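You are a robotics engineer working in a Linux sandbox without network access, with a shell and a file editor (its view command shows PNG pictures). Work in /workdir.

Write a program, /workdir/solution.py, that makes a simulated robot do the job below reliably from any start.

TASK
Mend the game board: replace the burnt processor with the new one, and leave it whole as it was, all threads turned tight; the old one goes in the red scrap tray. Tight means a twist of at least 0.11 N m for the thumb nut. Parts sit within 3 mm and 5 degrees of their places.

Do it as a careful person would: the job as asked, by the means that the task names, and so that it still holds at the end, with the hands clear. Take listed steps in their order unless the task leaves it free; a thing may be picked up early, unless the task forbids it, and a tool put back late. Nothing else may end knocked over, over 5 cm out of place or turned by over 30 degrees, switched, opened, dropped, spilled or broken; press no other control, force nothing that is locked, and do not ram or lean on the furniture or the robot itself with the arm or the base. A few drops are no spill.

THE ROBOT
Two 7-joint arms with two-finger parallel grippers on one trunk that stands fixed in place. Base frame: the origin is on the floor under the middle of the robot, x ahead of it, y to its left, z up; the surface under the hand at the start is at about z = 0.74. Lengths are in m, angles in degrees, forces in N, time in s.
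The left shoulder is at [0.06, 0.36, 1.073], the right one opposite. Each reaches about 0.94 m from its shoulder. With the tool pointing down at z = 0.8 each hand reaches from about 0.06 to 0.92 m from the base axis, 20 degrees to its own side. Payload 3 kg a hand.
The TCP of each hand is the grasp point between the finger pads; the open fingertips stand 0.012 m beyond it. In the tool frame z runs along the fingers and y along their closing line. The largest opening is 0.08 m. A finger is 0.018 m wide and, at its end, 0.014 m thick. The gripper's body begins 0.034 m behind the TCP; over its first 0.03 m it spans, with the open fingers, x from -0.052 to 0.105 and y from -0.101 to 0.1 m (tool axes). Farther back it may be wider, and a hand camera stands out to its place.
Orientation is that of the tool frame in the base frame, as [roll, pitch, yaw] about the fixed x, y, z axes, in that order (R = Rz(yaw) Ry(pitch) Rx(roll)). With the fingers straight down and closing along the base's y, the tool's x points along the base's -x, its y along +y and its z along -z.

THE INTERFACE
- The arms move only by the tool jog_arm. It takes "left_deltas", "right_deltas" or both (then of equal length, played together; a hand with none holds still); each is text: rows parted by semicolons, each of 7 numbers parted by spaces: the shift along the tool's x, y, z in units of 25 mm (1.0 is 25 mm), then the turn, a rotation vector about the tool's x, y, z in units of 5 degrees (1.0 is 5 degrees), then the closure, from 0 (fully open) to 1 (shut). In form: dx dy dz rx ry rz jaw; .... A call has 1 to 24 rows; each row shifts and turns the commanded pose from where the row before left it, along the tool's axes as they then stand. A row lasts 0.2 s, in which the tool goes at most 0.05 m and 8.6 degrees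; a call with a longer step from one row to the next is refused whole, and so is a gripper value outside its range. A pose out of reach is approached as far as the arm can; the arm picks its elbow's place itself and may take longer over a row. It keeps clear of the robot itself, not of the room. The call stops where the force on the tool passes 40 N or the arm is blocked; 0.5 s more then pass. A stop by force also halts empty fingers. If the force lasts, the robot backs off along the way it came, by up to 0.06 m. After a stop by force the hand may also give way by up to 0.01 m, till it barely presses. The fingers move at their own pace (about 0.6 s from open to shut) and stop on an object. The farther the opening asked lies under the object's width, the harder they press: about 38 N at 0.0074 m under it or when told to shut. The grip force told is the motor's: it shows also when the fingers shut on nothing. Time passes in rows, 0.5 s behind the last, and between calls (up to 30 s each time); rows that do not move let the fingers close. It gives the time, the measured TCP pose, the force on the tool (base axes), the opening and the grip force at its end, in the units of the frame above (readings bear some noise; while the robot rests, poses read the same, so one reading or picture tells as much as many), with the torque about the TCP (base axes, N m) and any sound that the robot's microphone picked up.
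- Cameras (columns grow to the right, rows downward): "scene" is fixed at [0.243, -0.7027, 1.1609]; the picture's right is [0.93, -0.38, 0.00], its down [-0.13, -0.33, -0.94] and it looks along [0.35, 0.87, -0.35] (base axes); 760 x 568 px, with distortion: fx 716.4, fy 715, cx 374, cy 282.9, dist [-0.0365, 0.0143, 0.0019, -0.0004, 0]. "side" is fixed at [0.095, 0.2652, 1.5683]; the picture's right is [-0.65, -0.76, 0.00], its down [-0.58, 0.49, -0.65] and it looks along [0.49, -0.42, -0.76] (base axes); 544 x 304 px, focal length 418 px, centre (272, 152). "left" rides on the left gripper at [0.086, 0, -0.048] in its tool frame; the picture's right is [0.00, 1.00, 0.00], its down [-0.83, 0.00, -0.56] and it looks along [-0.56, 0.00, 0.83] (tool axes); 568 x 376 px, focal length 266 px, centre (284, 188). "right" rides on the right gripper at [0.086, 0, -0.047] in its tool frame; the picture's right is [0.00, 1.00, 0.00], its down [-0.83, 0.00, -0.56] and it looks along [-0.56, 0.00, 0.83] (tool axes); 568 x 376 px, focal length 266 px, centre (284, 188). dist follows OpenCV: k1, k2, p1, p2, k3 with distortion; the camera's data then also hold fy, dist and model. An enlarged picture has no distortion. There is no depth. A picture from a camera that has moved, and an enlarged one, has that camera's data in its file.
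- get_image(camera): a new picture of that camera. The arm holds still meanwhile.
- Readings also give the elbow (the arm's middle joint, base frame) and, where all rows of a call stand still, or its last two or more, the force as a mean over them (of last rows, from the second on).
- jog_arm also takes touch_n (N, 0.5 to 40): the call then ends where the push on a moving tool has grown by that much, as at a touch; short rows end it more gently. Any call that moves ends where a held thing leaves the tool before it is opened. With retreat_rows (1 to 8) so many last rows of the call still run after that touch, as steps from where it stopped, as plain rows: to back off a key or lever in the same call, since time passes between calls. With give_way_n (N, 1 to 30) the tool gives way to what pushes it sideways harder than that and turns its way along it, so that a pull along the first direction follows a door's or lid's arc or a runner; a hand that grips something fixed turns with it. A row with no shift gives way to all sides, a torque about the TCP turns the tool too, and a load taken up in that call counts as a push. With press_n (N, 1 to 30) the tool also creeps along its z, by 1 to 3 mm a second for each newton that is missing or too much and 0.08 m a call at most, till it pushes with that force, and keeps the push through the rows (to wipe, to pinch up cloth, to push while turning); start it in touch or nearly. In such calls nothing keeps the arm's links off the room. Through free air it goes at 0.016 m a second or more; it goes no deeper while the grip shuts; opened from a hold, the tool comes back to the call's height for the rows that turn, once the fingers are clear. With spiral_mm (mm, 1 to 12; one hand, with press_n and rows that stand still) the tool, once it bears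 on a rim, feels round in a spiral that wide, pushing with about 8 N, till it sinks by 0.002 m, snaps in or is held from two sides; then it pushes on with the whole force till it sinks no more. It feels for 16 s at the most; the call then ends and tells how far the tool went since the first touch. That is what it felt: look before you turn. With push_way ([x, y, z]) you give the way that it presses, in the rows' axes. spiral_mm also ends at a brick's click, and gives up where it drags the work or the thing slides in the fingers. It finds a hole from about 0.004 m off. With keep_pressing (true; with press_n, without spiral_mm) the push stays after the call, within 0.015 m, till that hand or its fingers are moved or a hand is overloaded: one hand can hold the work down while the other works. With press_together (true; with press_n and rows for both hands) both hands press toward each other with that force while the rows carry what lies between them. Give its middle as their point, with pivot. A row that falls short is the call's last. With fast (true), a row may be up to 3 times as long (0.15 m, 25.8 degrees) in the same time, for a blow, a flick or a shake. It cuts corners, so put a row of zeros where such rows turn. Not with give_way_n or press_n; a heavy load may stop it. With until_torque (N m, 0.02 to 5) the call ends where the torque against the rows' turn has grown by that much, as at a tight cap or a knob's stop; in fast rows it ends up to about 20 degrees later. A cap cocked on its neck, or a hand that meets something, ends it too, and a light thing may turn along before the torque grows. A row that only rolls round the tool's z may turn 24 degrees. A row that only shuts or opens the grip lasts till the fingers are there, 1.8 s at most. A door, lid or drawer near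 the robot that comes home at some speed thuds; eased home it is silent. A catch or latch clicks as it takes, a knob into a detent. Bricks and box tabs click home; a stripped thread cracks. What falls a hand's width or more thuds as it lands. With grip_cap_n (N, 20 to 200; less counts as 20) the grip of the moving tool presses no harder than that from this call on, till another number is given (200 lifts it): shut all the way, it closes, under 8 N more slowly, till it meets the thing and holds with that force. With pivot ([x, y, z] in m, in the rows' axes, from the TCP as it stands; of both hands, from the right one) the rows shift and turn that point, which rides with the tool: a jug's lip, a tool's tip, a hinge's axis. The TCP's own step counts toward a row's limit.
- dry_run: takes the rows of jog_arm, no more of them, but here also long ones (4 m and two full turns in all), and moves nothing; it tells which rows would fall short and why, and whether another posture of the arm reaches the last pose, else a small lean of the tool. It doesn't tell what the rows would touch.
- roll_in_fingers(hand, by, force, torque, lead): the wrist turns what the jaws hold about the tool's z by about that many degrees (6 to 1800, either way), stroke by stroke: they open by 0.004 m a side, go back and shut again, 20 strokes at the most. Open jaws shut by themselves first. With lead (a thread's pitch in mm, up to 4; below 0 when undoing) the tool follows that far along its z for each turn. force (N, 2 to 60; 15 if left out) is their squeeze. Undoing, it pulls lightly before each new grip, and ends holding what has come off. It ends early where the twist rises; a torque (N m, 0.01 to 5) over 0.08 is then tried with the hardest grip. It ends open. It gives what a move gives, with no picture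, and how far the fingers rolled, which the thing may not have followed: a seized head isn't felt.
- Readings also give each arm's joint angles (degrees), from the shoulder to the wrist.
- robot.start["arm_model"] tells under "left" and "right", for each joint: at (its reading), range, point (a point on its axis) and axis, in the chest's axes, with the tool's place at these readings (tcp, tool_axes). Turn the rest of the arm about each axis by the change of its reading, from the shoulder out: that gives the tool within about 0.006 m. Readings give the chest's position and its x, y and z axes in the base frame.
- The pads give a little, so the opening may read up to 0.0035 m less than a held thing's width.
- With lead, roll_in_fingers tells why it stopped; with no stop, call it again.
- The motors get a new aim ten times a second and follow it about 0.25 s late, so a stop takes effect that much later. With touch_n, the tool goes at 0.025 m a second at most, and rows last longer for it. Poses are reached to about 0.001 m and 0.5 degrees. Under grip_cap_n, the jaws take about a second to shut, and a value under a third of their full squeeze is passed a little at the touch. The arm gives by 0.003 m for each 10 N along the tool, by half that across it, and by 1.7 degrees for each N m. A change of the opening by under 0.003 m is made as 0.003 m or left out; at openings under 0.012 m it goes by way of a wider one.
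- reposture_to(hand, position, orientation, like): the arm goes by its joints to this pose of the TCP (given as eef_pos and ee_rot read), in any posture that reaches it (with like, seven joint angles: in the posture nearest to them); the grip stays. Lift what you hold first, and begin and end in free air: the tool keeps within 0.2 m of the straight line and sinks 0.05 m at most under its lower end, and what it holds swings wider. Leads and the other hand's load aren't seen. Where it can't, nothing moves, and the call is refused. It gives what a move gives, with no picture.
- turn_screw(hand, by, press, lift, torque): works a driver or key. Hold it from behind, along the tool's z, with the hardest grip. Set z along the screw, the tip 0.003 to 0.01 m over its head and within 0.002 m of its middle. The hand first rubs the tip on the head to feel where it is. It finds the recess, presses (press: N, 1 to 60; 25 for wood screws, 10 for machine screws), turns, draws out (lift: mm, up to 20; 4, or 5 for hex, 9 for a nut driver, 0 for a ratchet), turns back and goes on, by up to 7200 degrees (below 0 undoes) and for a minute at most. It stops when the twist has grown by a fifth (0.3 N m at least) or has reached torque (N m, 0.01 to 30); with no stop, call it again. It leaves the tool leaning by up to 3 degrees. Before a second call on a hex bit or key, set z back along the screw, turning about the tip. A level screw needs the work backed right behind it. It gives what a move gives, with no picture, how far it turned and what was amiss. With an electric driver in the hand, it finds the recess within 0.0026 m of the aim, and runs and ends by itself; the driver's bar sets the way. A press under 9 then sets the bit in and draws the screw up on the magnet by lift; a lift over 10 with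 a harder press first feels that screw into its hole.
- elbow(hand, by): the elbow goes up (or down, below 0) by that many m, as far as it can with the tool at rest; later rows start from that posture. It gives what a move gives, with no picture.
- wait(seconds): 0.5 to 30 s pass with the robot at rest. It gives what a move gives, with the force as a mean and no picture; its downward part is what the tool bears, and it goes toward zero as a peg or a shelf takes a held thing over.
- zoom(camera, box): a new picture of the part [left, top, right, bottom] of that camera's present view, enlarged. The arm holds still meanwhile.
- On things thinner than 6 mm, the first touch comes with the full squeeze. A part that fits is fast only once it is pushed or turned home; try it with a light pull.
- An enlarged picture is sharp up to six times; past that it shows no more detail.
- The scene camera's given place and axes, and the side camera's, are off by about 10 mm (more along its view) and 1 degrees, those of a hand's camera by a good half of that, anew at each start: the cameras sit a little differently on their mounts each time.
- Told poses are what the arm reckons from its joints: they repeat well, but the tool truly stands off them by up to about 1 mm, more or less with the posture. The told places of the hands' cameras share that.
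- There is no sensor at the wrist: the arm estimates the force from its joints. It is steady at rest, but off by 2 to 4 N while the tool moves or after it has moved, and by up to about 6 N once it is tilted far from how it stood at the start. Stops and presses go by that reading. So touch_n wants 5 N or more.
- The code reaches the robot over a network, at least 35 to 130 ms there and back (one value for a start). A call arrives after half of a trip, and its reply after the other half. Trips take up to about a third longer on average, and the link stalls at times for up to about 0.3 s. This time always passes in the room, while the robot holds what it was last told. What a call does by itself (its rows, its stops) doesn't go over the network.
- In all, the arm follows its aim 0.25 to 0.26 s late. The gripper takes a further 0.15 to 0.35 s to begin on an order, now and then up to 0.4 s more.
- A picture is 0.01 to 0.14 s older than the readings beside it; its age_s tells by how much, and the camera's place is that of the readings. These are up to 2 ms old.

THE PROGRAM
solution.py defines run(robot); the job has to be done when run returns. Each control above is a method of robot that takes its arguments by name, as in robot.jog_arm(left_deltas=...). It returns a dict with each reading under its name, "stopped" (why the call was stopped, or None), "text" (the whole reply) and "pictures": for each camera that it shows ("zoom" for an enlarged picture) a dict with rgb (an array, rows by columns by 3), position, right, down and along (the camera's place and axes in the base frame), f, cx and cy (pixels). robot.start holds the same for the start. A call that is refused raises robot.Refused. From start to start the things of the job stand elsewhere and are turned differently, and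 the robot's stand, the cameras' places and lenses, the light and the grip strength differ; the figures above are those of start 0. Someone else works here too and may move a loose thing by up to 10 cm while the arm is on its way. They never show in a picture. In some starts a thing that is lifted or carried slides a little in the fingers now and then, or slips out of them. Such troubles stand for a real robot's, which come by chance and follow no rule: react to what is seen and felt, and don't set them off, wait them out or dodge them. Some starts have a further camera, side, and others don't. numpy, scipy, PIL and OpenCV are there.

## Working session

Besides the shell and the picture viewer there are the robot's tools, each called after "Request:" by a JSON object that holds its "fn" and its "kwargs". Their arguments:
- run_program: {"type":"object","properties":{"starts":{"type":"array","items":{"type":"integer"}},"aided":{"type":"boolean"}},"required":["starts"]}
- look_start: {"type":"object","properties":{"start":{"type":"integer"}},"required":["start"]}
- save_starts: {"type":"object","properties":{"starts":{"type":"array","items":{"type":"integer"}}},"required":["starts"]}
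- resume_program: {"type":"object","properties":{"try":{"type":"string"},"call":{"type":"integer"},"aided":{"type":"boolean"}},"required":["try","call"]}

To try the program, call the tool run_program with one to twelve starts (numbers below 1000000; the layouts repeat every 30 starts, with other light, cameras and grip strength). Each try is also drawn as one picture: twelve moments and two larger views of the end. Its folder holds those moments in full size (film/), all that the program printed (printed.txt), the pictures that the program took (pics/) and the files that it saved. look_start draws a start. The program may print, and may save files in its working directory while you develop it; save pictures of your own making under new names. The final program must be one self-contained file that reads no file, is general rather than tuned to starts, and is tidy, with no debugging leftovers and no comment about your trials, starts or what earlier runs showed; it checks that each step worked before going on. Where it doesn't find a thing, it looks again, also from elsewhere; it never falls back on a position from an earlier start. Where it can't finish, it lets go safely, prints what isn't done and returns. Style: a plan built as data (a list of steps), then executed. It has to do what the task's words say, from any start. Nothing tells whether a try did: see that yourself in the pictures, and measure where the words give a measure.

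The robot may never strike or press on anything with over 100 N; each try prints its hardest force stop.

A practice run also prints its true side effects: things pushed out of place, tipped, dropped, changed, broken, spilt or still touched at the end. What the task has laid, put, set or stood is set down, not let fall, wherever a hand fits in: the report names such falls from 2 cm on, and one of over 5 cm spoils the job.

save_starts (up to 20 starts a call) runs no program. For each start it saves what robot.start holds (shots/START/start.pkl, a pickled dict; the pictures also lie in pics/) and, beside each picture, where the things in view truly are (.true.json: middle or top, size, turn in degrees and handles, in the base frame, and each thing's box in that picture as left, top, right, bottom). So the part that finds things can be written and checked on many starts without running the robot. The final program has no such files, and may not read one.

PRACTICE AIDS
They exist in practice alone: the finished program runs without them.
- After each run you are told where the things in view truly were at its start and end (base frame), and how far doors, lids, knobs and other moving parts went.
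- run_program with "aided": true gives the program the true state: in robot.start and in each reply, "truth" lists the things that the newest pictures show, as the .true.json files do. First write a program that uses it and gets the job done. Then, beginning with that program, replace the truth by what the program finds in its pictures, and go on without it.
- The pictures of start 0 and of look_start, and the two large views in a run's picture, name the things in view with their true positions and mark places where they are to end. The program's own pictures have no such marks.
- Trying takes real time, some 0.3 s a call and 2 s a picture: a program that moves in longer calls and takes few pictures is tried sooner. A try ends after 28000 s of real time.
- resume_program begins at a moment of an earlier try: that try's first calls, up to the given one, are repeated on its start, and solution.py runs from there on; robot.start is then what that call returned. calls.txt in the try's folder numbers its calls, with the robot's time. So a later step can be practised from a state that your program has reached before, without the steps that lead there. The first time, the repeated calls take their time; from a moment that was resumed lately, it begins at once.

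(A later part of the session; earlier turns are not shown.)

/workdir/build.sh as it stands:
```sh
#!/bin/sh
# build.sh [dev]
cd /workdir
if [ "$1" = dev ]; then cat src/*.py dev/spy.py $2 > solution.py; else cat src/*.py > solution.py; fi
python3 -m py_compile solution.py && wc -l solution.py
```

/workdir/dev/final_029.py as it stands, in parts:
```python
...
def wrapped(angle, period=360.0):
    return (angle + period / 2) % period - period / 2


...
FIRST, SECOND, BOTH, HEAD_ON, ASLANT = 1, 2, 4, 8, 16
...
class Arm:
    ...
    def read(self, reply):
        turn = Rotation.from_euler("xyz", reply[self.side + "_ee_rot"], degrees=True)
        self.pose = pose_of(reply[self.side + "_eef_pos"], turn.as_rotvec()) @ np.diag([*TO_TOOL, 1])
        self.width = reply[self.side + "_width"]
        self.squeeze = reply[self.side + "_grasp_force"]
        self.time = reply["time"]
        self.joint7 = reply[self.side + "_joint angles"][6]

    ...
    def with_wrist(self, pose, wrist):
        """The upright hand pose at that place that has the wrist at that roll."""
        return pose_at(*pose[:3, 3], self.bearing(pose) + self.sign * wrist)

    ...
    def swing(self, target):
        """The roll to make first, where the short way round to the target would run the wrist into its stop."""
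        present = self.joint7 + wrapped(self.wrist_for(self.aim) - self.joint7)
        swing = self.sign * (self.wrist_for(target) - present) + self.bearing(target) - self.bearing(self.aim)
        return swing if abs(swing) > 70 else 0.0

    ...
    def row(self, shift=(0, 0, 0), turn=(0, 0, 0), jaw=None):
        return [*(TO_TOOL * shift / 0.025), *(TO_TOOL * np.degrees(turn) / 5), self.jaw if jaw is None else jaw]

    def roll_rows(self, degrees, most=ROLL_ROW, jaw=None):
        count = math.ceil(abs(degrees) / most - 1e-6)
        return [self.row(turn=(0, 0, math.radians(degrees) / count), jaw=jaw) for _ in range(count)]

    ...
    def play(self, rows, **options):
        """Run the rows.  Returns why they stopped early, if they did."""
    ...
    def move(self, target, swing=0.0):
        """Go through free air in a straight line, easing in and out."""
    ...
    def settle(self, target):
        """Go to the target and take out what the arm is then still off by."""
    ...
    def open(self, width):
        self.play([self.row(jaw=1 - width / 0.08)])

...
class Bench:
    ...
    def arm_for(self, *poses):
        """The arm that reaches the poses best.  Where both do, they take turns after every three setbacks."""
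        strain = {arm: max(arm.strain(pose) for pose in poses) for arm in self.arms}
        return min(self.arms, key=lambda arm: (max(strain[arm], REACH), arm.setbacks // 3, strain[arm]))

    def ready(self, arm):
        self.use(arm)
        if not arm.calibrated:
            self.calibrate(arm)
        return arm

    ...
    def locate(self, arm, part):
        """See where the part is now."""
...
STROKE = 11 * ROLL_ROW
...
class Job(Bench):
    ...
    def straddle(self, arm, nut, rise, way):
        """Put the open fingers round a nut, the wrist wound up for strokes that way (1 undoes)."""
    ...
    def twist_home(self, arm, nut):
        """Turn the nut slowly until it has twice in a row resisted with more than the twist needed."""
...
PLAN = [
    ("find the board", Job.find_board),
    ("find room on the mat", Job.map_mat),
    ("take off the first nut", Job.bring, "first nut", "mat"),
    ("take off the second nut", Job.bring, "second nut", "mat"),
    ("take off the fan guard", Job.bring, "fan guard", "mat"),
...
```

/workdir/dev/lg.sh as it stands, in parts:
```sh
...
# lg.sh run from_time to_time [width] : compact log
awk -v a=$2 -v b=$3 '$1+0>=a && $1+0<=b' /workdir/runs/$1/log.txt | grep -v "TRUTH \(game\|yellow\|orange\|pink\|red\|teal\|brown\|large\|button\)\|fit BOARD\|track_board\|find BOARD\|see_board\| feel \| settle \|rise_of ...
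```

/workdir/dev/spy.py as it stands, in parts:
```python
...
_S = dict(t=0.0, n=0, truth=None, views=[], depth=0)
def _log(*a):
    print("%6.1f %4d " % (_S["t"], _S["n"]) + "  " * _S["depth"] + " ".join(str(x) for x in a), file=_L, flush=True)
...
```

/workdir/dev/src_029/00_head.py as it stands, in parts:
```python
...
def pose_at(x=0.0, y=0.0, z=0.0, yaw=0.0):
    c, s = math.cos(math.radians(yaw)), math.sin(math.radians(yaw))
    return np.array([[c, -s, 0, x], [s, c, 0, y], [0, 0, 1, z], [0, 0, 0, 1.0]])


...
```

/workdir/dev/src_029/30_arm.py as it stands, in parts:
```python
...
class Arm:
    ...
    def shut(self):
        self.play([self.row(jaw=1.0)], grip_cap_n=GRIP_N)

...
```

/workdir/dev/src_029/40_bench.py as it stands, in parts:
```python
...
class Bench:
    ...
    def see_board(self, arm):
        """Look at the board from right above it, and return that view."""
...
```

Request:
{"fn": "run_program", "kwargs": {"starts": [243,246,254,259], "aided": true}}

```text
start 243: the program ran to its end; ended at 975 s after 663 calls; force stops 0; side effects: none; picture: runs/030_start243/film.png
truly, at the start (base frame, m): game board middle [0.687, 0.075, 0.776], turned -108.0 degrees; heat sink middle [0.693, 0.094, 0.775], turned -108.0 degrees; cooling fan middle [0.693, 0.094, 0.792], turned -108.0 degrees; fan guard middle [0.693, 0.094, 0.803], turned -108.0 degrees; new processor middle [0.759, -0.267, 0.756], turned -108.0 degrees; thumb nut middle [0.68, 0.119, 0.811], turned -108.0 degrees; thumb nut middle [0.706, 0.069, 0.811], turned -108.0 degrees; burnt processor middle [0.693, 0.094, 0.761], turned -108.0 degrees; game scrap top [0.741, 0.287, 0.744], turned -85.0 degrees; red scrap tray middle [0.741, 0.287, 0.755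], turned -85.0 degrees; pink spares tray middle [0.759, -0.267, 0.755], turned -108.0 degrees
truly, at the end (base frame, m): game board middle [0.685, 0.075, 0.776], turned -107.0 degrees; heat sink middle [0.691, 0.095, 0.775], turned -107.0 degrees; cooling fan middle [0.691, 0.094, 0.792], turned -107.0 degrees; fan guard middle [0.691, 0.094, 0.802], turned -107.0 degrees; new processor middle [0.691, 0.094, 0.761], turned -107.0 degrees; thumb nut middle [0.678, 0.119, 0.811], turned 173.0 degrees; thumb nut middle [0.704, 0.069, 0.811], turned 23.0 degrees; burnt processor middle [0.743, 0.285, 0.748], turned -84.0 degrees; game scrap top [0.741, 0.287, 0.744], turned -85.0 degrees; orange t-shirt middle [0.799, -0.53, 0.77], its own corners (two of the hem, then the upper outer ends) [[0.721, -0.509, 0.742], [0.788, -0.559, 0.745], [0.786, -0.615, 0.741], [0.743, -0.441, 0.741]], the middle of its top edge [0.896, -0.555, 0.749], 18% lying open; yellow cloth middle [0.789, 0.487, 0.756], its own corners [[0.765, 0.555, 0.741], [0.714, 0.472, 0.741], [0.844, 0.367, 0.741], [0.884, 0.545, 0.741]], 34% lying open; red scrap tray middle [0.741, 0.287, 0.755], turned -85.0 degrees; pink spares tray middle [0.759, -0.267, 0.755], turned -108.0 degrees
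truly, parts that move: brown mailer right inner wall turns from 90 (shut) to 0 (open) degrees: 0 at the start, 0 to 0 on the way, 0 at the end; brown mailer right wall top turns from 90 (shut) to 0 (open) degrees: 0 at the start, 0 to 0 on the way, 0 at the end; brown mailer right outer wall turns from 90 (shut) to 0 (open) degrees: -0 at the start, -0 to -0 on the way, -0 at the end
probe on first nut nut turned +0 M before 0.17 held -0.11 released -0.15 no stop
probe on second nut nut turned +0 M before 0.02 held -0.02 released -0.06 stopped in row 3 (
probe off first nut nut turned +5 M before 0.02 held 0.05 released 0.04 stopped in row 3 (
probe off second nut nut turned +0 M before 0.00 held -0.01 released 0.03 stopped in row 2 (
The board is mended.
sim time 975, calls 663

start 246: the program ran to its end; ended at 1007 s after 644 calls; force stops 0; side effects: none; picture: runs/030_start246/film.png
truly, at the start (base frame, m): game board middle [0.634, 0.035, 0.776], turned -98.0 degrees; heat sink middle [0.636, 0.055, 0.775], turned -98.0 degrees; cooling fan middle [0.636, 0.055, 0.792], turned -98.0 degrees; fan guard middle [0.636, 0.055, 0.803], turned -98.0 degrees; new processor middle [0.602, -0.282, 0.756], turned -95.0 degrees; thumb nut middle [0.619, 0.077, 0.811], turned -98.0 degrees; thumb nut middle [0.653, 0.032, 0.811], turned -98.0 degrees; game scrap top [0.612, 0.268, 0.744], turned -102.0 degrees; pink spares tray middle [0.602, -0.282, 0.755], turned -95.0 degrees; red scrap tray middle [0.612, 0.268, 0.755], turned -102.0 degrees; game board leaflet middle [0.892, -0.012, 0.873], turned -76.0 degrees; yellow cloth middle [0.639, 0.487, 0.756], its own corners [[0.615, 0.555, 0.741], [0.564, 0.472, 0.741], [0.694, 0.367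, 0.741], [0.734, 0.545, 0.741]], 34% lying open; orange t-shirt middle [0.649, -0.53, 0.77], its own corners (two of the hem, then the upper outer ends) [[0.571, -0.509, 0.742], [0.638, -0.559, 0.745], [0.636, -0.615, 0.741], [0.593, -0.441, 0.741]], the middle of its top edge [0.746, -0.555, 0.749], 18% lying open
truly, at the end (base frame, m): game board middle [0.632, 0.035, 0.776], turned -97.0 degrees; heat sink middle [0.634, 0.054, 0.775], turned -97.0 degrees; cooling fan middle [0.634, 0.055, 0.792], turned -97.0 degrees; fan guard middle [0.635, 0.054, 0.802], turned -97.0 degrees; new processor middle [0.634, 0.055, 0.761], turned -97.0 degrees; thumb nut middle [0.617, 0.077, 0.811], turned -23.0 degrees; thumb nut middle [0.651, 0.032, 0.811], turned 129.0 degrees; burnt processor middle [0.611, 0.268, 0.748], turned -102.0 degrees; game scrap top [0.612, 0.268, 0.744], turned -102.0 degrees; orange t-shirt middle [0.649, -0.53, 0.77], its own corners (two of the hem, then the upper outer ends) [[0.571, -0.509, 0.742], [0.638, -0.559, 0.745], [0.636, -0.615, 0.741], [0.593, -0.441, 0.741]], the middle of its top edge [0.746, -0.555, 0.749], 18% lying open; yellow cloth middle [0.639, 0.487, 0.756], its own corners [[0.615, 0.555, 0.741], [0.564, 0.472, 0.741], [0.694, 0.367, 0.741], [0.734, 0.545, 0.741]], 34% lying open; teal handheld middle [0.57, 0.66, 0.749], turned 0.0 degrees; pink spares tray middle [0.602, -0.282, 0.755], turned -95.0 degrees; red scrap tray middle [0.612, 0.268, 0.755], turned -102.0 degrees; brown mailer right inner wall middle [0.426, 0.72, 0.741], turned to 0.0 degrees (shut 90.0, open 0.0); brown mailer right wall top middle [0.426, 0.752, 0.741], turned to 0.0 degrees (shut 90.0, open 0.0)
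truly, parts that move: brown mailer right inner wall turns from 90 (shut) to 0 (open) degrees: 0 at the start, 0 to 0 on the way, 0 at the end; brown mailer right wall top turns from 90 (shut) to 0 (open) degrees: 0 at the start, 0 to 0 on the way, 0 at the end; brown mailer right back ear turns from 90 (shut) to 0 (open) degrees: 0 at the start, 0 to 0 on the way, 0 at the end; brown mailer right lid wing turns from 90 (shut) to 0 (open) degrees: 0 at the start, 0 to 0 on the way, 0 at the end
  trouble: the second nut slipped out of the hand
probe on first nut nut turned +2 M before 0.13 held 0.16 released 0.15 stopped in row 2 (
probe on second nut nut turned +0 M before 0.06 held 0.06 released 0.04 stopped in row 2 (
probe off first nut nut turned +26 M before 0.06 held -0.07 released -0.07 stopped in row 16 
probe off second nut nut turned +2 M before 0.09 held -0.11 released -0.13 stopped in row 6 (
The board is mended.
sim time 1007, calls 644

start 254: the program ran to its end; ended at 992 s after 630 calls; force stops 0; side effects: none; picture: runs/030_start254/film.png
truly, at the start (base frame, m): game board middle [0.544, 0.018, 0.776], turned -121.0 degrees; heat sink middle [0.554, 0.035, 0.775], turned -121.0 degrees; cooling fan middle [0.554, 0.035, 0.792], turned -121.0 degrees; fan guard middle [0.554, 0.035, 0.803], turned -121.0 degrees; new processor middle [0.604, -0.256, 0.756], turned -98.0 degrees; thumb nut middle [0.547, 0.062, 0.811], turned -121.0 degrees; thumb nut middle [0.561, 0.007, 0.811], turned -121.0 degrees; game scrap top [0.586, 0.294, 0.744], turned -84.0 degrees; red scrap tray middle [0.586, 0.294, 0.755], turned -84.0 degrees; pink spares tray middle [0.604, -0.256, 0.755], turned -98.0 degrees; game board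 leaflet middle [0.809, -0.111, 0.873], turned -96.0 degrees; yellow cloth middle [0.639, 0.537, 0.756], its own corners [[0.615, 0.605, 0.741], [0.564, 0.522, 0.741], [0.694, 0.417, 0.741], [0.734, 0.595, 0.741]], 34% lying open; orange t-shirt middle [0.649, -0.48, 0.77], its own corners (two of the hem, then the upper outer ends) [[0.571, -0.459, 0.742], [0.638, -0.509, 0.745], [0.636, -0.565, 0.741], [0.593, -0.391, 0.741]], the middle of its top edge [0.746, -0.505, 0.749], 18% lying open
truly, at the end (base frame, m): game board middle [0.541, 0.018, 0.776], turned -120.0 degrees; heat sink middle [0.551, 0.035, 0.775], turned -121.0 degrees; cooling fan middle [0.551, 0.035, 0.792], turned -120.0 degrees; fan guard middle [0.55, 0.035, 0.802], turned -120.0 degrees; new processor middle [0.551, 0.036, 0.761], turned -120.0 degrees; thumb nut middle [0.543, 0.063, 0.811], turned -174.0 degrees; thumb nut middle [0.558, 0.008, 0.811], turned -43.0 degrees; burnt processor middle [0.587, 0.292, 0.748], turned -84.0 degrees; game scrap top [0.586, 0.294, 0.744], turned -84.0 degrees; orange t-shirt middle [0.649, -0.48, 0.77], its own corners (two of the hem, then the upper outer ends) [[0.571, -0.459, 0.742], [0.638, -0.509, 0.745], [0.636, -0.565, 0.741], [0.593, -0.391, 0.741]], the middle of its top edge [0.746, -0.505, 0.749], 18% lying open; yellow cloth middle [0.639, 0.537, 0.756], its own corners [[0.615, 0.605, 0.741], [0.564, 0.522, 0.741], [0.694, 0.417, 0.741], [0.734, 0.595, 0.741]], 34% lying open; teal handheld middle [0.57, 0.71, 0.749], turned 0.0 degrees; red scrap tray middle [0.586, 0.294, 0.755], turned -84.0 degrees; pink spares tray middle [0.604, -0.256, 0.755], turned -98.0 degrees; brown mailer right inner wall middle [0.426, 0.77, 0.741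], turned to 0.0 degrees (shut 90.0, open 0.0); brown mailer right back ear middle [0.51, 0.843, 0.741], turned to 0.0 degrees (shut 90.0, open 0.0)
truly, parts that move: brown mailer right inner wall turns from 90 (shut) to 0 (open) degrees: 0 at the start, 0 to 0 on the way, 0 at the end; brown mailer right back ear turns from 90 (shut) to 0 (open) degrees: 0 at the start, 0 to 0 on the way, 0 at the end; brown mailer right lid wing turns from 90 (shut) to 0 (open) degrees: 0 at the start, 0 to 0 on the way, 0 at the end
  trouble: the grip missed the second nut
probe on first nut nut turned +1 M before -0.13 held -0.11 released -0.09 stopped in row 2 (
probe on second nut nut turned +0 M before -0.19 held -0.10 released -0.04 stopped in row 3 (
probe off first nut nut turned +8 M before -0.14 held -0.21 released -0.23 stopped in row 4 (
probe off second nut nut turned +0 M before 0.07 held -0.02 released 0.00 stopped in row 2 (
The board is mended.
sim time 992, calls 630

start 259: the program ran to its end; ended at 948 s after 632 calls; force stops 0; side effects: none; picture: runs/030_start259/film.png
truly, at the start (base frame, m): game board middle [0.661, -0.08, 0.776], turned -68.0 degrees; heat sink middle [0.654, -0.061, 0.775], turned -68.0 degrees; cooling fan middle [0.653, -0.061, 0.792], turned -68.0 degrees; fan guard middle [0.653, -0.061, 0.803], turned -68.0 degrees; new processor middle [0.744, -0.309, 0.756], turned -84.0 degrees; thumb nut middle [0.628, -0.05, 0.811], turned -68.0 degrees; thumb nut middle [0.68, -0.073, 0.811], turned -68.0 degrees; burnt processor middle [0.654, -0.061, 0.761], turned -68.0 degrees; game scrap top [0.771, 0.215, 0.744], turned -81.0 degrees; pink spares tray middle [0.744, -0.309, 0.755], turned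 -84.0 degrees; red scrap tray middle [0.771, 0.215, 0.755], turned -81.0 degrees
truly, at the end (base frame, m): game board middle [0.66, -0.08, 0.776], turned -68.0 degrees; heat sink middle [0.653, -0.061, 0.775], turned -68.0 degrees; cooling fan middle [0.653, -0.062, 0.792], turned -68.0 degrees; fan guard middle [0.653, -0.061, 0.803], turned -68.0 degrees; new processor middle [0.653, -0.061, 0.761], turned -68.0 degrees; thumb nut middle [0.627, -0.05, 0.811], turned 24.0 degrees; thumb nut middle [0.679, -0.073, 0.811], turned -123.0 degrees; burnt processor middle [0.772, 0.213, 0.748], turned -78.0 degrees; game scrap top [0.771, 0.215, 0.744], turned -81.0 degrees; teal handheld middle [0.72, 0.61, 0.749], turned 0.0 degrees; orange t-shirt middle [0.799, -0.58, 0.77], its own corners (two of the hem, then the upper outer ends) [[0.721, -0.559, 0.742], [0.788, -0.609, 0.745], [0.786, -0.665, 0.741], [0.743, -0.491, 0.741]], the middle of its top edge [0.896, -0.605, 0.749], 18% lying open; yellow cloth middle [0.789, 0.437, 0.756], its own corners [[0.765, 0.505, 0.741], [0.714, 0.422, 0.741], [0.844, 0.317, 0.741], [0.884, 0.495, 0.741]], 34% lying open; pink spares tray middle [0.744, -0.309, 0.755], turned -84.0 degrees; red scrap tray middle [0.771, 0.215, 0.755], turned -81.0 degrees
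truly, parts that move: brown mailer right inner wall turns from 90 (shut) to 0 (open) degrees: 0 at the start, 0 to 0 on the way, 0 at the end
probe on first nut nut turned +0 M before 0.01 held 0.02 released 0.01 stopped in row 5 (
probe on second nut nut turned +1 M before -0.05 held 0.09 released 0.10 stopped in row 3 (
probe off first nut nut turned +60 M before -0.01 held -0.03 released 0.02 no stop
probe off second nut nut turned +3 M before 0.02 held -0.05 released 0.01 stopped in row 2 (
The board is mended.
sim time 948, calls 632
```

```bash
cd /workdir; md5sum dev/final_029.py
grep -a "probe\|twist_home\|until_torque\|TRUTH thumb\|tighten \| stroke \|located <.* nut" runs/030_start259/log.txt | awk '$1+0>640' | sed 's/   */ /g; s/the commanded pose.*//; s/: the torque.*//' | cut -c1-170 | head -70
cat > dev/x_tight.py <<'EOF'


# ======================= development only: how tight do different ways of tightening get?
def _yaw(job, arm, nut):
    job.robot.get_image(camera=arm.side)
    tr = _S["truth"]; tr = tr["things"] if isinstance(tr, dict) else tr
    at = (job.board @ nut.seat)[:2, 3]
    t = min((t for t in tr if t["name"] == "thumb nut"), key=lambda t: math.dist(t["centre"][:2], at))
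    b = [t["yaw"] for t in tr if t["name"] == "game board"][0]
    return t["yaw"] - b if math.dist(t["centre"][:2], at) < 0.01 else math.nan
def _slip(job, arm, nut, degrees, step, cap):
    start = arm.aim
    arm.play([arm.row(jaw=1.0)], grip_cap_n=cap); g = arm.squeeze
    arm.play(arm.roll_rows(degrees, step)); arm.open(nut.opening)
    arm.move(start, arm.swing(start))
    return g
def _exp(job):
    arm = job.ready(job.arm_for(job.board))
    for name in ("first nut", "second nut"):
        nut = job.parts[name]; job.locate(arm, nut)
        job.straddle(arm, nut, 0.0, -1)
        home = arm.with_wrist(arm.aim, -55); arm.move(home, arm.swing(home)); arm.settle(home); home = arm.aim
        y0 = _yaw(job, arm, nut); rel = lambda: wrapped(_yaw(job, arm, nut) - y0)
        out = []
        def back():
            arm.move(home, arm.swing(home))
        def roll(t):
            r = job.robot.roll_in_fingers(hand=arm.side, by=180, lead=0.7, force=20, torque=t); arm.read(r); arm.aim = arm.pose
            _log("ROLL", r["text"][-400:]); arm.open(nut.opening); back()
        def home_twist():
            p = arm.with_wrist(home, 72 if arm.sign > 0 else 72 - STROKE); arm.move(p, arm.swing(p)); job.twist_home(arm, nut); back()
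        ways = [("twist_home", home_twist), ("slow28", lambda: _slip(job, arm, nut, -120, 8, 28)), ("fast28", lambda: _slip(job, arm, nut, -120, 23.9, 28)),
                ("slow20", lambda: _slip(job, arm, nut, -120, 8, 20)), ("roll.15", lambda: roll(0.15)), ("slow35", lambda: _slip(job, arm, nut, -120, 8, 35)),
                ("slow200", lambda: _slip(job, arm, nut, -120, 8, 200)), ("twist_home", home_twist)]
        for label, way in ways:
            for _ in range(3):
                g = _slip(job, arm, nut, 50, 8, 28); a = rel()
                if a > 20: break
            way(); b = rel()
            out.append("%s %+.0f>%+.0f" % (label, a, b))
        print(name, "|", "; ".join(out))
PLAN[1:] = [("exp", _exp)]
ATTEMPTS = 1
EOF
./build.sh dev dev/x_tight.py
```

```text
43ca4f202df7b99ab6feed021ecc9aff  dev/final_029.py
 642.7 416 TRUTH thumb nut1 [627, -50, 812] yaw 205 tilt 0
 642.7 417 located <first nut seat> (626.0 -49.6 806.6 y22.0 t0.0)
 642.7 417 tighten second nut
 645.9 421 located <second nut mat> (602.5 110.1 740.1 y22.2 t0.0)
 663.6 433 TRUTH thumb nut2 [678, -73, 824] yaw 152 tilt 0
 671.0 441 stroke right <second nut seat> -57.8120
 676.5 446 TRUTH thumb nut2 [679, -73, 815] yaw 94 tilt 0
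 676.5 447 located <second nut seat> (678.2 -71.4 810.1 y22.0 t0.0)
 686.1 455 stroke right <second nut seat> -262.9000
 692.5 456 stroke right <second nut seat> -262.9000
 698.8 457 stroke right <second nut seat> -262.9000
 705.2 458 stroke right <second nut seat> -262.9000
 716.1 463 TRUTH thumb nut2 [679, -73, 813] yaw 111 tilt 0
 716.1 464 located <second nut seat> (678.0 -71.6 808.0 y22.0 t0.0)
 725.7 472 stroke right <second nut seat> -262.9000
 732.2 473 stroke right <second nut seat> -262.9000
 738.6 474 stroke right <second nut seat> -262.9000
 744.8 475 stroke right <second nut seat> -262.9000
 756.0 480 TRUTH thumb nut2 [679, -73, 811] yaw 111 tilt 0
 756.0 481 located <second nut seat> (678.2 -71.7 805.9 y22.0 t0.0)
 767.2 491 twist_home right <second nut seat>
 772.8 493 . jog_ r n20 {'until_torque': 0.15} -> [678.6, -71.1, 820.0] w15.2 g25 F[-0.7, -0.4, -1.3] M-0.04 j7 -54 STOP stopped in row 18 (right hand)
 778.5 497 . jog_ r n20 {'until_torque': 0.15} -> [677.6, -72.3, 820.7] w15.5 g26 F[-0.8, 0.3, -1.5] M0.12 j7 -163 STOP stopped in row 3 (right hand)
 779.5 498 twist_home => True
 779.5 498 tighten first nut
 783.6 502 TRUTH thumb nut2 [679, -73, 811] yaw -33 tilt 0
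 783.6 503 located <first nut seat> (625.9 -49.6 806.8 y22.0 t0.0)
 790.8 508 stroke right <first nut seat> -262.9000
 797.5 509 stroke right <first nut seat> -262.9000
 808.2 514 TRUTH thumb nut1 [627, -50, 811] yaw 52 tilt 0
 808.2 514 TRUTH thumb nut2 [679, -73, 811] yaw -32 tilt 0
 808.2 515 located <first nut seat> (626.0 -49.5 805.9 y21.9 t0.0)
 817.8 523 twist_home right <first nut seat>
 820.3 525 . jog_ r n20 {'until_torque': 0.15} -> [626.5, -49.5, 820.6] w15.2 g24 F[-0.1, 0.9, -1.5] M0.03 j7 -160 STOP stopped in row 3 (right hand)
 825.0 529 . jog_ r n20 {'until_torque': 0.15} -> [625.8, -49.9, 820.4] w15.2 g23 F[0.1, 0.2, -0.9] M0.10 j7 -160 STOP stopped in row 3 (right hand)
 826.0 530 twist_home => True
 826.0 530 tighten second nut
 830.1 535 located <second nut seat> (678.0 -71.6 805.7 y22.0 t0.0)
 840.7 544 twist_home right <second nut seat>
 843.1 546 . jog_ r n20 {'until_torque': 0.15} -> [678.0, -71.8, 819.7] w15.2 g28 F[0.4, -0.4, -1.4] M0.11 j7 -172 STOP stopped in row 2 (right hand)
 847.7 550 . jog_ r n20 {'until_torque': 0.15} -> [678.4, -71.6, 819.7] w15.2 g29 F[-0.6, 1.3, -0.4] M-0.02 j7 -168 STOP stopped in row 3 (right hand)
 848.6 551 twist_home => True
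 853.0 555 TRUTH thumb nut1 [627, -50, 811] yaw 54 tilt 0
 853.0 555 TRUTH thumb nut2 [679, -73, 811] yaw -37 tilt 0
 866.4 565 . jog_ r n24 {'until_torque': 0.11} -> [625.7, -49.8, 819.8] w15.2 g23 F[0.6, 1.1, -0.4] M0.04 j7 -165 STOP stopped in row 5 (right hand)
 885.7 582 . jog_ r n24 {'until_torque': 0.11} -> [678.2, -71.8, 820.6] w15.2 g26 F[-1.7, 1.2, 0.7] M0.03 j7 -173 STOP stopped in row 3 (right hand)
 893.5 589 TRUTH thumb nut2 [679, -73, 811] yaw -36 tilt 0
 916.1 605 . jog_ r n24 {'until_torque': 0.11} -> [626.4, -49.5, 820.0] w16.1 g25 F[-1.4, 0.1, -2.8] M-0.01 j7 7 
 921.8 612 TRUTH thumb nut1 [627, -50, 811] yaw 114 tilt 0
 935.0 623 . jog_ r n24 {'until_torque': 0.11} -> [678.3, -71.4, 819.5] w15.8 g25 F[-0.2, -0.1, 0.2] M-0.05 j7 60 STOP stopped in row 2 (right hand)
 943.2 630 TRUTH thumb nut2 [679, -73, 811] yaw -33 tilt 0
1872 solution.py
```

Request:
{"fn": "run_program", "kwargs": {"starts": [259,246], "aided": true}}

```text
start 259: the program ran to its end; ended at 369 s after 235 calls; force stops 0; side effects: none; picture: runs/031_start259/film.png
truly, at the start (base frame, m): game board middle [0.661, -0.08, 0.776], turned -68.0 degrees; heat sink middle [0.654, -0.061, 0.775], turned -68.0 degrees; cooling fan middle [0.653, -0.061, 0.792], turned -68.0 degrees; fan guard middle [0.653, -0.061, 0.803], turned -68.0 degrees; new processor middle [0.744, -0.309, 0.756], turned -84.0 degrees; thumb nut middle [0.628, -0.05, 0.811], turned -68.0 degrees; thumb nut middle [0.68, -0.073, 0.811], turned -68.0 degrees; burnt processor middle [0.654, -0.061, 0.761], turned -68.0 degrees; game scrap top [0.771, 0.215, 0.744], turned -81.0 degrees; pink spares tray middle [0.744, -0.309, 0.755], turned -84.0 degrees; red scrap tray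 middle [0.771, 0.215, 0.755], turned -81.0 degrees
truly, at the end (base frame, m): game board middle [0.66, -0.08, 0.776], turned -68.0 degrees; heat sink middle [0.653, -0.061, 0.775], turned -68.0 degrees; cooling fan middle [0.653, -0.061, 0.792], turned -68.0 degrees; fan guard middle [0.653, -0.061, 0.803], turned -68.0 degrees; new processor middle [0.744, -0.309, 0.756], turned -84.0 degrees; thumb nut middle [0.626, -0.05, 0.811], turned -68.0 degrees; thumb nut middle [0.679, -0.072, 0.811], turned -68.0 degrees; burnt processor middle [0.653, -0.061, 0.761], turned -68.0 degrees; game scrap top [0.771, 0.215, 0.744], turned -81.0 degrees; pink spares tray middle [0.744, -0.309, 0.755], turned -84.0 degrees; teal handheld middle [0.72, 0.61, 0.749], turned 0.0 degrees; red scrap tray middle [0.771, 0.215, 0.755], turned -81.0 degrees; game board leaflet middle [1.006, 0.019, 0.873], turned -92.0 degrees; yellow cloth middle [0.789, 0.437, 0.756], its own corners [[0.765, 0.505, 0.741], [0.714, 0.422, 0.741], [0.844, 0.317, 0.741], [0.884, 0.495, 0.741]], 34% lying open
truly, parts that move: brown mailer right inner wall turns from 90 (shut) to 0 (open) degrees: 0 at the start, 0 to 0 on the way, 0 at the end
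first nut | twist_home +44>+0; slow28 +44>+0; fast28 +44>+0; slow20 +44>+0; roll.15 +43>+0; slow35 +44>+0; slow200 +44>+0; twist_home +44>+0
second nut | twist_home +39>+0; slow28 +40>+0; fast28 +40>+0; slow20 +40>+0; roll.15 +40>+0; slow35 +40>+0; slow200 +40>+0; twist_home +40>+0
The board is mended.
sim time 369, calls 235

start 246: the program ran to its end; ended at 370 s after 234 calls; force stops 0; side effects: none; picture: runs/031_start246/film.png
truly, at the start (base frame, m): game board middle [0.634, 0.035, 0.776], turned -98.0 degrees; heat sink middle [0.636, 0.055, 0.775], turned -98.0 degrees; cooling fan middle [0.636, 0.055, 0.792], turned -98.0 degrees; fan guard middle [0.636, 0.055, 0.803], turned -98.0 degrees; new processor middle [0.602, -0.282, 0.756], turned -95.0 degrees; thumb nut middle [0.619, 0.077, 0.811], turned -98.0 degrees; thumb nut middle [0.653, 0.032, 0.811], turned -98.0 degrees; game scrap top [0.612, 0.268, 0.744], turned -102.0 degrees; pink spares tray middle [0.602, -0.282, 0.755], turned -95.0 degrees; red scrap tray middle [0.612, 0.268, 0.755], turned -102.0 degrees; game board leaflet middle [0.892, -0.012, 0.873], turned -76.0 degrees; yellow cloth middle [0.639, 0.487, 0.756], its own corners [[0.615, 0.555, 0.741], [0.564, 0.472, 0.741], [0.694, 0.367, 0.741], [0.734, 0.545, 0.741]], 34% lying open; orange t-shirt middle [0.649, -0.53, 0.77], its own corners (two of the hem, then the upper outer ends) [[0.571, -0.509, 0.742], [0.638, -0.559, 0.745], [0.636, -0.615, 0.741], [0.593, -0.441, 0.741]], the middle of its top edge [0.746, -0.555, 0.749], 18% lying open
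truly, at the end (base frame, m): game board middle [0.634, 0.035, 0.776], turned -98.0 degrees; heat sink middle [0.637, 0.055, 0.775], turned -98.0 degrees; cooling fan middle [0.637, 0.055, 0.792], turned -98.0 degrees; fan guard middle [0.637, 0.055, 0.803], turned -98.0 degrees; new processor middle [0.602, -0.282, 0.756], turned -95.0 degrees; thumb nut middle [0.62, 0.077, 0.811], turned -92.0 degrees; thumb nut middle [0.654, 0.032, 0.811], turned -98.0 degrees; game scrap top [0.612, 0.268, 0.744], turned -102.0 degrees; game board leaflet middle [0.892, -0.012, 0.873], turned -76.0 degrees; orange t-shirt middle [0.649, -0.53, 0.77], its own corners (two of the hem, then the upper outer ends) [[0.571, -0.509, 0.742], [0.638, -0.559, 0.745], [0.636, -0.615, 0.741], [0.593, -0.441, 0.741]], the middle of its top edge [0.746, -0.555, 0.749], 18% lying open; red scrap tray middle [0.612, 0.268, 0.755], turned -102.0 degrees; pink spares tray middle [0.602, -0.282, 0.755], turned -95.0 degrees
first nut | twist_home +43>+7; slow28 +43>+0; fast28 +43>+0; slow20 +42>+0; roll.15 +42>+0; slow35 +43>+0; slow200 +42>+0; twist_home +42>+6
second nut | twist_home +41>+7; slow28 +41>+0; fast28 +41>+0; slow20 +41>+0; roll.15 +41>+0; slow35 +41>+0; slow200 +41>+0; twist_home +41>+0
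The board is mended.
sim time 370, calls 234
```

```bash
cd /workdir
grep -a -i "crack\|sound\|heard" runs/031_*/log.txt runs/030_*/log.txt | head -5; grep -a -A1 "ROLL" runs/031_start246/log.txt | head -3 | cut -c1-100;  grep -a "text:" runs/031_*/log.txt | cut -c1-420 | head -4; echo; grep -a -A16 " twist_home [lr]" runs/031_start246/log.txt | sed 's/   */ /g; s/the commanded pose.*//; s/: the torque.*//' | cut -c1-170 | head -36; grep -a "grip_cap_n" runs/031_*/log.txt | sed 's/.*grip_cap_n.: \([0-9]*\)}.* g\([0-9]*\) .*/\1 \2/' | sort | uniq -c | tr '\n' ';'; grep -a -h "stopped in row" runs/031_start246/log.txt | head -1 | cut -c100-500
```

```text
runs/030_start246/log.txt: 271.2  108           text: left joints allow a turn about the tool's z of: [270.0, -140.0] | heard: thud | stopped in row 15 (left hand): the held thing left the tool; the commanded pose is now the measured one
 143.2   87 ROLL  force: [-0.86, 0.63, -0.44]
right_moment: [0.02, -0.06, 0.08]
--
runs/031_start246/log.txt: 143.2   87     text: fingers rolled: 74.0 | strokes: 2 | stopped: the twist at the wrist rose to the torque asked for
runs/031_start246/log.txt: 306.2  192     text: fingers rolled: 44.0 | strokes: 2 | stopped: the twist at the wrist rose to the torque asked for
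runs/031_start259/log.txt: 150.7   96     text: fingers rolled: 72.0 | strokes: 2 | stopped: the twist at the wrist rose to the torque asked for
runs/031_start259/log.txt: 314.1  197     text: fingers rolled: 73.0 | strokes: 2 | stopped: the twist at the wrist rose to the torque asked for

 58.7 42 twist_home left <first nut seat>
 60.1 43 . jog_ l n1 {'grip_cap_n': 28} -> [619.4, 76.8, 820.4] w15.9 g26 F[-3.5, 0.9, 0.6] M0.09 j7 73 
 62.6 44 . jog_ l n20 {'until_torque': 0.15} -> [620.1, 77.4, 820.3] w16.3 g27 F[-0.5, 0.1, -1.8] M0.00 j7 26 STOP stopped in row 8 (left hand)
 63.8 45 . jog_ l n1 -> [620.1, 77.4, 820.3] w28.2 g0 F[-0.8, 0.2, -1.8] M0.08 j7 26 
 66.4 46 . jog_ l n10 -> [620.0, 77.1, 820.2] w28.2 g0 F[-0.1, 0.6, -0.3] M0.04 j7 73 
 67.8 47 . jog_ l n1 {'grip_cap_n': 28} -> [619.7, 77.4, 820.1] w16.0 g26 F[-0.2, 0.7, -0.1] M0.03 j7 73 
 68.8 48 . jog_ l n20 {'until_torque': 0.15} -> [619.7, 77.4, 820.1] w16.1 g27 F[-1.6, 0.4, -0.8] M-0.05 j7 66 STOP stopped in row 3 (left hand)
 70.0 49 . jog_ l n1 -> [619.7, 77.4, 820.1] w28.1 g0 F[-0.6, 1.2, -0.8] M-0.02 j7 66 
 70.0 49 twist_home => True
 72.1 50 . jog_ l n7 -> [620.4, 78.2, 820.7] w28.1 g0 F[-0.1, -0.4, -0.5] M0.11 j7 -40 
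 72.1 51 TRUTH thumb nut1 [619, 77, 811] yaw -1 tilt 0
 73.8 52 . jog_ l n1 {'grip_cap_n': 28} -> [619.7, 77.5, 820.2] w16.0 g24 F[-3.3, 0.7, 0.2] M0.01 j7 -40 
 75.8 53 . jog_ l n7 -> [619.8, 77.3, 820.2] w15.3 g24 F[-5.1, -1.1, -0.3] M0.04 j7 4 
 77.4 54 . jog_ l n1 -> [619.8, 77.4, 820.3] w28.2 g0 F[-0.7, -0.5, -0.9] M0.02 j7 4 
 80.0 55 . jog_ l n10 -> [621.1, 77.9, 820.1] w28.2 g0 F[-0.8, -0.4, -0.7] M-0.03 j7 -40 
 80.0 56 TRUTH thumb nut1 [619, 77, 811] yaw 35 tilt 0
 81.5 57 . jog_ l n1 {'grip_cap_n': 28} -> [620.0, 77.3, 820.0] w15.3 g26 F[-4.3, 1.8, 1.2] M-0.02 j7 -40 
--
 188.2 116 twist_home left <first nut seat>
 189.8 117 . jog_ l n1 {'grip_cap_n': 28} -> [620.3, 77.4, 820.4] w15.9 g24 F[-0.5, 0.5, -1.4] M-0.06 j7 72 
 190.9 118 . jog_ l n20 {'until_torque': 0.15} -> [620.3, 77.5, 820.4] w15.6 g22 F[-1.0, 0.1, -1.8] M-0.10 j7 61 STOP stopped in row 3 (left hand)
 191.9 119 . jog_ l n1 -> [620.3, 77.5, 820.4] w27.6 g0 F[-0.7, -0.3, -1.9] M-0.12 j7 61 
 193.2 120 . jog_ l n3 -> [620.1, 77.3, 820.2] w27.6 g0 F[-0.2, 0.5, -1.1] M-0.02 j7 72 
 194.5 121 . jog_ l n1 {'grip_cap_n': 28} -> [620.1, 77.3, 820.2] w15.5 g24 F[-0.2, 0.5, -1.0] M-0.05 j7 72 
 196.0 122 . jog_ l n20 {'until_torque': 0.15} -> [620.1, 77.4, 820.2] w15.2 g27 F[-0.3, 1.3, -1.5] M-0.11 j7 51 STOP stopped in row 4 (left hand)
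 197.2 123 . jog_ l n1 -> [620.1, 77.4, 820.2] w28.2 g0 F[-0.4, 2.0, -1.5] M-0.06 j7 51 
 197.2 123 twist_home => True
 199.0 124 . jog_ l n6 -> [620.0, 77.5, 819.8] w28.2 g0 F[0.0, -0.3, -1.4] M-0.08 j7 -41 
 199.0 125 TRUTH thumb nut1 [620, 78, 811] yaw -2 tilt 0
 199.0 125 locate left <second nut seat>
 199.0 125 see_seated left <second nut seat>
 199.0 125 see_board left
 199.9 126 . jog_ l n1 -> [619.5, 77.6, 840.1] w28.2 g0 F[0.2, 0.2, -2.1] M0.11 j7 -41 
 201.7 127 . jog_ l n6 -> [636.3, 54.4, 874.8] w28.2 g0 F[-0.5, 1.7, -1.1] M-0.02 j7 25 
 202.5 128 . jog_ l n1 -> [636.5, 54.1, 875.1] w28.2 g0 F[0.1, 1.7, -1.4] M-0.04 j7 25 
--
      3 20 17;      1 20 18;      2 200 44;      2 200 45;     13 28 24;      7 28 25;     18 28 26;     10 28 27;      6 28 28;      2 28 29;      1 28 30;      3 35 29;      1 35 33;-1.8] M0.00 j7 26 STOP stopped in row 8 (left hand): the torque grew by the amount asked; the commanded pose is now the measured one
```

```bash
cd /workdir; cat > dev/x_tight2.py <<'EOF'


# ======================= development only: does the angle at which a stroke ends matter?
def _yaw(job, arm, nut):
    job.robot.get_image(camera=arm.side)
    tr = _S["truth"]; tr = tr["things"] if isinstance(tr, dict) else tr
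    at = (job.board @ nut.seat)[:2, 3]
    t = min((t for t in tr if t["name"] == "thumb nut"), key=lambda t: math.dist(t["centre"][:2], at))
    b = [t["yaw"] for t in tr if t["name"] == "game board"][0]
    return t["yaw"] - b if math.dist(t["centre"][:2], at) < 0.01 else math.nan
def _exp(job):
    arm = job.ready(job.arm_for(job.board))
    nut = job.parts["first nut"]; job.locate(arm, nut)
    job.straddle(arm, nut, 0.0, -1); top = arm.aim
    y0 = _yaw(job, arm, nut); rel = lambda: wrapped(_yaw(job, arm, nut) - y0)
    wide = 1 - nut.opening / 0.08
    def plain(cap):
        return lambda: arm.play([arm.row(jaw=1.0), *arm.roll_rows(-190, jaw=1.0), arm.row(jaw=wide)], grip_cap_n=cap)
    def moving(cap):
        return lambda: arm.play([arm.row(jaw=1.0), *arm.roll_rows(-110, jaw=1.0), *arm.roll_rows(-80, 16, jaw=wide)], grip_cap_n=cap)
    def only_grip():
        arm.shut(); arm.open(nut.opening)
    def roll():
        r = job.robot.roll_in_fingers(hand=arm.side, by=180, lead=0.7, force=20, torque=0.15); arm.read(r); arm.aim = arm.pose
        arm.open(nut.opening)
    def grip_after():
        here = arm.aim; plain(28)(); arm.move(here, 190); only_grip()
    def twist():
        job.twist_home(arm, nut)
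    for label, way in (("plain28", plain(28)), ("plain36", plain(36)), ("moving36", moving(36)), ("grip only", grip_after), ("twist_home", twist), ("roll", roll)):
        out = []
        for phase in range(0, 60, 5) if label != "roll" else range(0, 60, 10):
            p = top @ pose_at(yaw=-phase); arm.move(p, arm.swing(p))
            way(); out.append("%+.0f" % rel())
        print(label, " ".join(out))
        job.see_board(arm); job.straddle(arm, nut, 0.0, -1); top = arm.aim
PLAN[1:] = [("exp", _exp)]
ATTEMPTS = 1
EOF
./build.sh dev dev/x_tight2.py
```

```text
1867 solution.py
```

Request:
{"fn": "run_program", "kwargs": {"starts": [259,246], "aided": true}}

```text
start 259: the program ran to its end; ended at 685 s after 408 calls; force stops 0; side effects: none; picture: runs/032_start259/film.png
truly, at the start (base frame, m): game board middle [0.661, -0.08, 0.776], turned -68.0 degrees; heat sink middle [0.654, -0.061, 0.775], turned -68.0 degrees; cooling fan middle [0.653, -0.061, 0.792], turned -68.0 degrees; fan guard middle [0.653, -0.061, 0.803], turned -68.0 degrees; new processor middle [0.744, -0.309, 0.756], turned -84.0 degrees; thumb nut middle [0.628, -0.05, 0.811], turned -68.0 degrees; thumb nut middle [0.68, -0.073, 0.811], turned -68.0 degrees; burnt processor middle [0.654, -0.061, 0.761], turned -68.0 degrees; game scrap top [0.771, 0.215, 0.744], turned -81.0 degrees; pink spares tray middle [0.744, -0.309, 0.755], turned -84.0 degrees; red scrap tray middle [0.771, 0.215, 0.755], turned -81.0 degrees
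truly, at the end (base frame, m): game board middle [0.657, -0.077, 0.776], turned -70.0 degrees; heat sink middle [0.651, -0.058, 0.775], turned -70.0 degrees; cooling fan middle [0.651, -0.058, 0.792], turned -70.0 degrees; fan guard middle [0.651, -0.058, 0.803], turned -70.0 degrees; new processor middle [0.744, -0.309, 0.756], turned -84.0 degrees; thumb nut middle [0.625, -0.046, 0.811], turned -70.0 degrees; thumb nut middle [0.676, -0.07, 0.811], turned -70.0 degrees; burnt processor middle [0.651, -0.058, 0.761], turned -70.0 degrees; game scrap top [0.771, 0.215, 0.744], turned -81.0 degrees; pink spares tray middle [0.744, -0.309, 0.755], turned -84.0 degrees; teal handheld middle [0.72, 0.61, 0.749], turned 0.0 degrees; red scrap tray middle [0.771, 0.215, 0.755], turned -81.0 degrees; yellow cloth middle [0.789, 0.437, 0.756], its own corners [[0.765, 0.505, 0.741], [0.714, 0.422, 0.741], [0.844, 0.317, 0.741], [0.884, 0.495, 0.741]], 34% lying open; game board leaflet middle [1.006, 0.019, 0.873], turned -92.0 degrees
truly, parts that move: brown mailer right inner wall turns from 90 (shut) to 0 (open) degrees: 0 at the start, 0 to 0 on the way, 0 at the end
plain28 +0 +0 +0 +0 +0 +0 +0 +0 +0 +0 +0 +0
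plain36 +0 +0 +0 +0 +0 +0 +0 +0 +0 +0 +0 +0
moving36 +0 +0 +0 +0 +0 +0 +0 +0 +0 +0 +0 +0
grip only +0 -1 +0 +0 +0 +0 +0 +0 +0 +0 +0 +0
twist_home +0 +0 +0 +0 +0 +0 +0 +0 +0 +0 +0 +0
roll +0 +0 +0 +0 +0 +0
The board is mended.
sim time 685, calls 408

start 246: the program ran to its end; ended at 671 s after 407 calls; force stops 0; side effects: none; picture: runs/032_start246/film.png
truly, at the start (base frame, m): game board middle [0.634, 0.035, 0.776], turned -98.0 degrees; heat sink middle [0.636, 0.055, 0.775], turned -98.0 degrees; cooling fan middle [0.636, 0.055, 0.792], turned -98.0 degrees; fan guard middle [0.636, 0.055, 0.803], turned -98.0 degrees; new processor middle [0.602, -0.282, 0.756], turned -95.0 degrees; thumb nut middle [0.619, 0.077, 0.811], turned -98.0 degrees; thumb nut middle [0.653, 0.032, 0.811], turned -98.0 degrees; game scrap top [0.612, 0.268, 0.744], turned -102.0 degrees; pink spares tray middle [0.602, -0.282, 0.755], turned -95.0 degrees; red scrap tray middle [0.612, 0.268, 0.755], turned -102.0 degrees; game board leaflet middle [0.892, -0.012, 0.873], turned -76.0 degrees; yellow cloth middle [0.639, 0.487, 0.756], its own corners [[0.615, 0.555, 0.741], [0.564, 0.472, 0.741], [0.694, 0.367, 0.741], [0.734, 0.545, 0.741]], 34% lying open; orange t-shirt middle [0.649, -0.53, 0.77], its own corners (two of the hem, then the upper outer ends) [[0.571, -0.509, 0.742], [0.638, -0.559, 0.745], [0.636, -0.615, 0.741], [0.593, -0.441, 0.741]], the middle of its top edge [0.746, -0.555, 0.749], 18% lying open
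truly, at the end (base frame, m): game board middle [0.634, 0.036, 0.776], turned -99.0 degrees; heat sink middle [0.638, 0.056, 0.775], turned -100.0 degrees; cooling fan middle [0.638, 0.057, 0.792], turned -100.0 degrees; fan guard middle [0.639, 0.056, 0.803], turned -99.0 degrees; new processor middle [0.602, -0.282, 0.756], turned -95.0 degrees; thumb nut middle [0.621, 0.079, 0.811], turned -99.0 degrees; thumb nut middle [0.654, 0.033, 0.811], turned -99.0 degrees; game scrap top [0.612, 0.268, 0.744], turned -102.0 degrees; red scrap tray middle [0.612, 0.268, 0.755], turned -102.0 degrees; orange t-shirt middle [0.649, -0.53, 0.77], its own corners (two of the hem, then the upper outer ends) [[0.571, -0.509, 0.742], [0.638, -0.559, 0.745], [0.636, -0.615, 0.741], [0.593, -0.441, 0.741]], the middle of its top edge [0.746, -0.555, 0.749], 18% lying open; game board leaflet middle [0.892, -0.012, 0.873], turned -76.0 degrees; pink spares tray middle [0.602, -0.282, 0.755], turned -95.0 degrees; yellow cloth middle [0.639, 0.487, 0.756], its own corners [[0.615, 0.555, 0.741], [0.564, 0.472, 0.741], [0.694, 0.367, 0.741], [0.734, 0.545, 0.741]], 34% lying open
plain28 +0 +0 +0 +0 +0 +0 +0 -1 +0 +0 +0 +0
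plain36 +0 +0 +0 +0 +0 +0 +0 +0 +0 +0 +0 +0
moving36 +0 +0 +0 +0 +0 +0 +0 +0 +0 +0 +0 +0
grip only +0 +0 +0 +0 +0 +0 +0 +0 +0 +0 +0 +0
twist_home +0 +2 +2 +4 +2 +0 +0 +0 +0 +0 +0 +0
roll +0 +0 +0 +0 +0 +0
The board is mended.
sim time 671, calls 407
```

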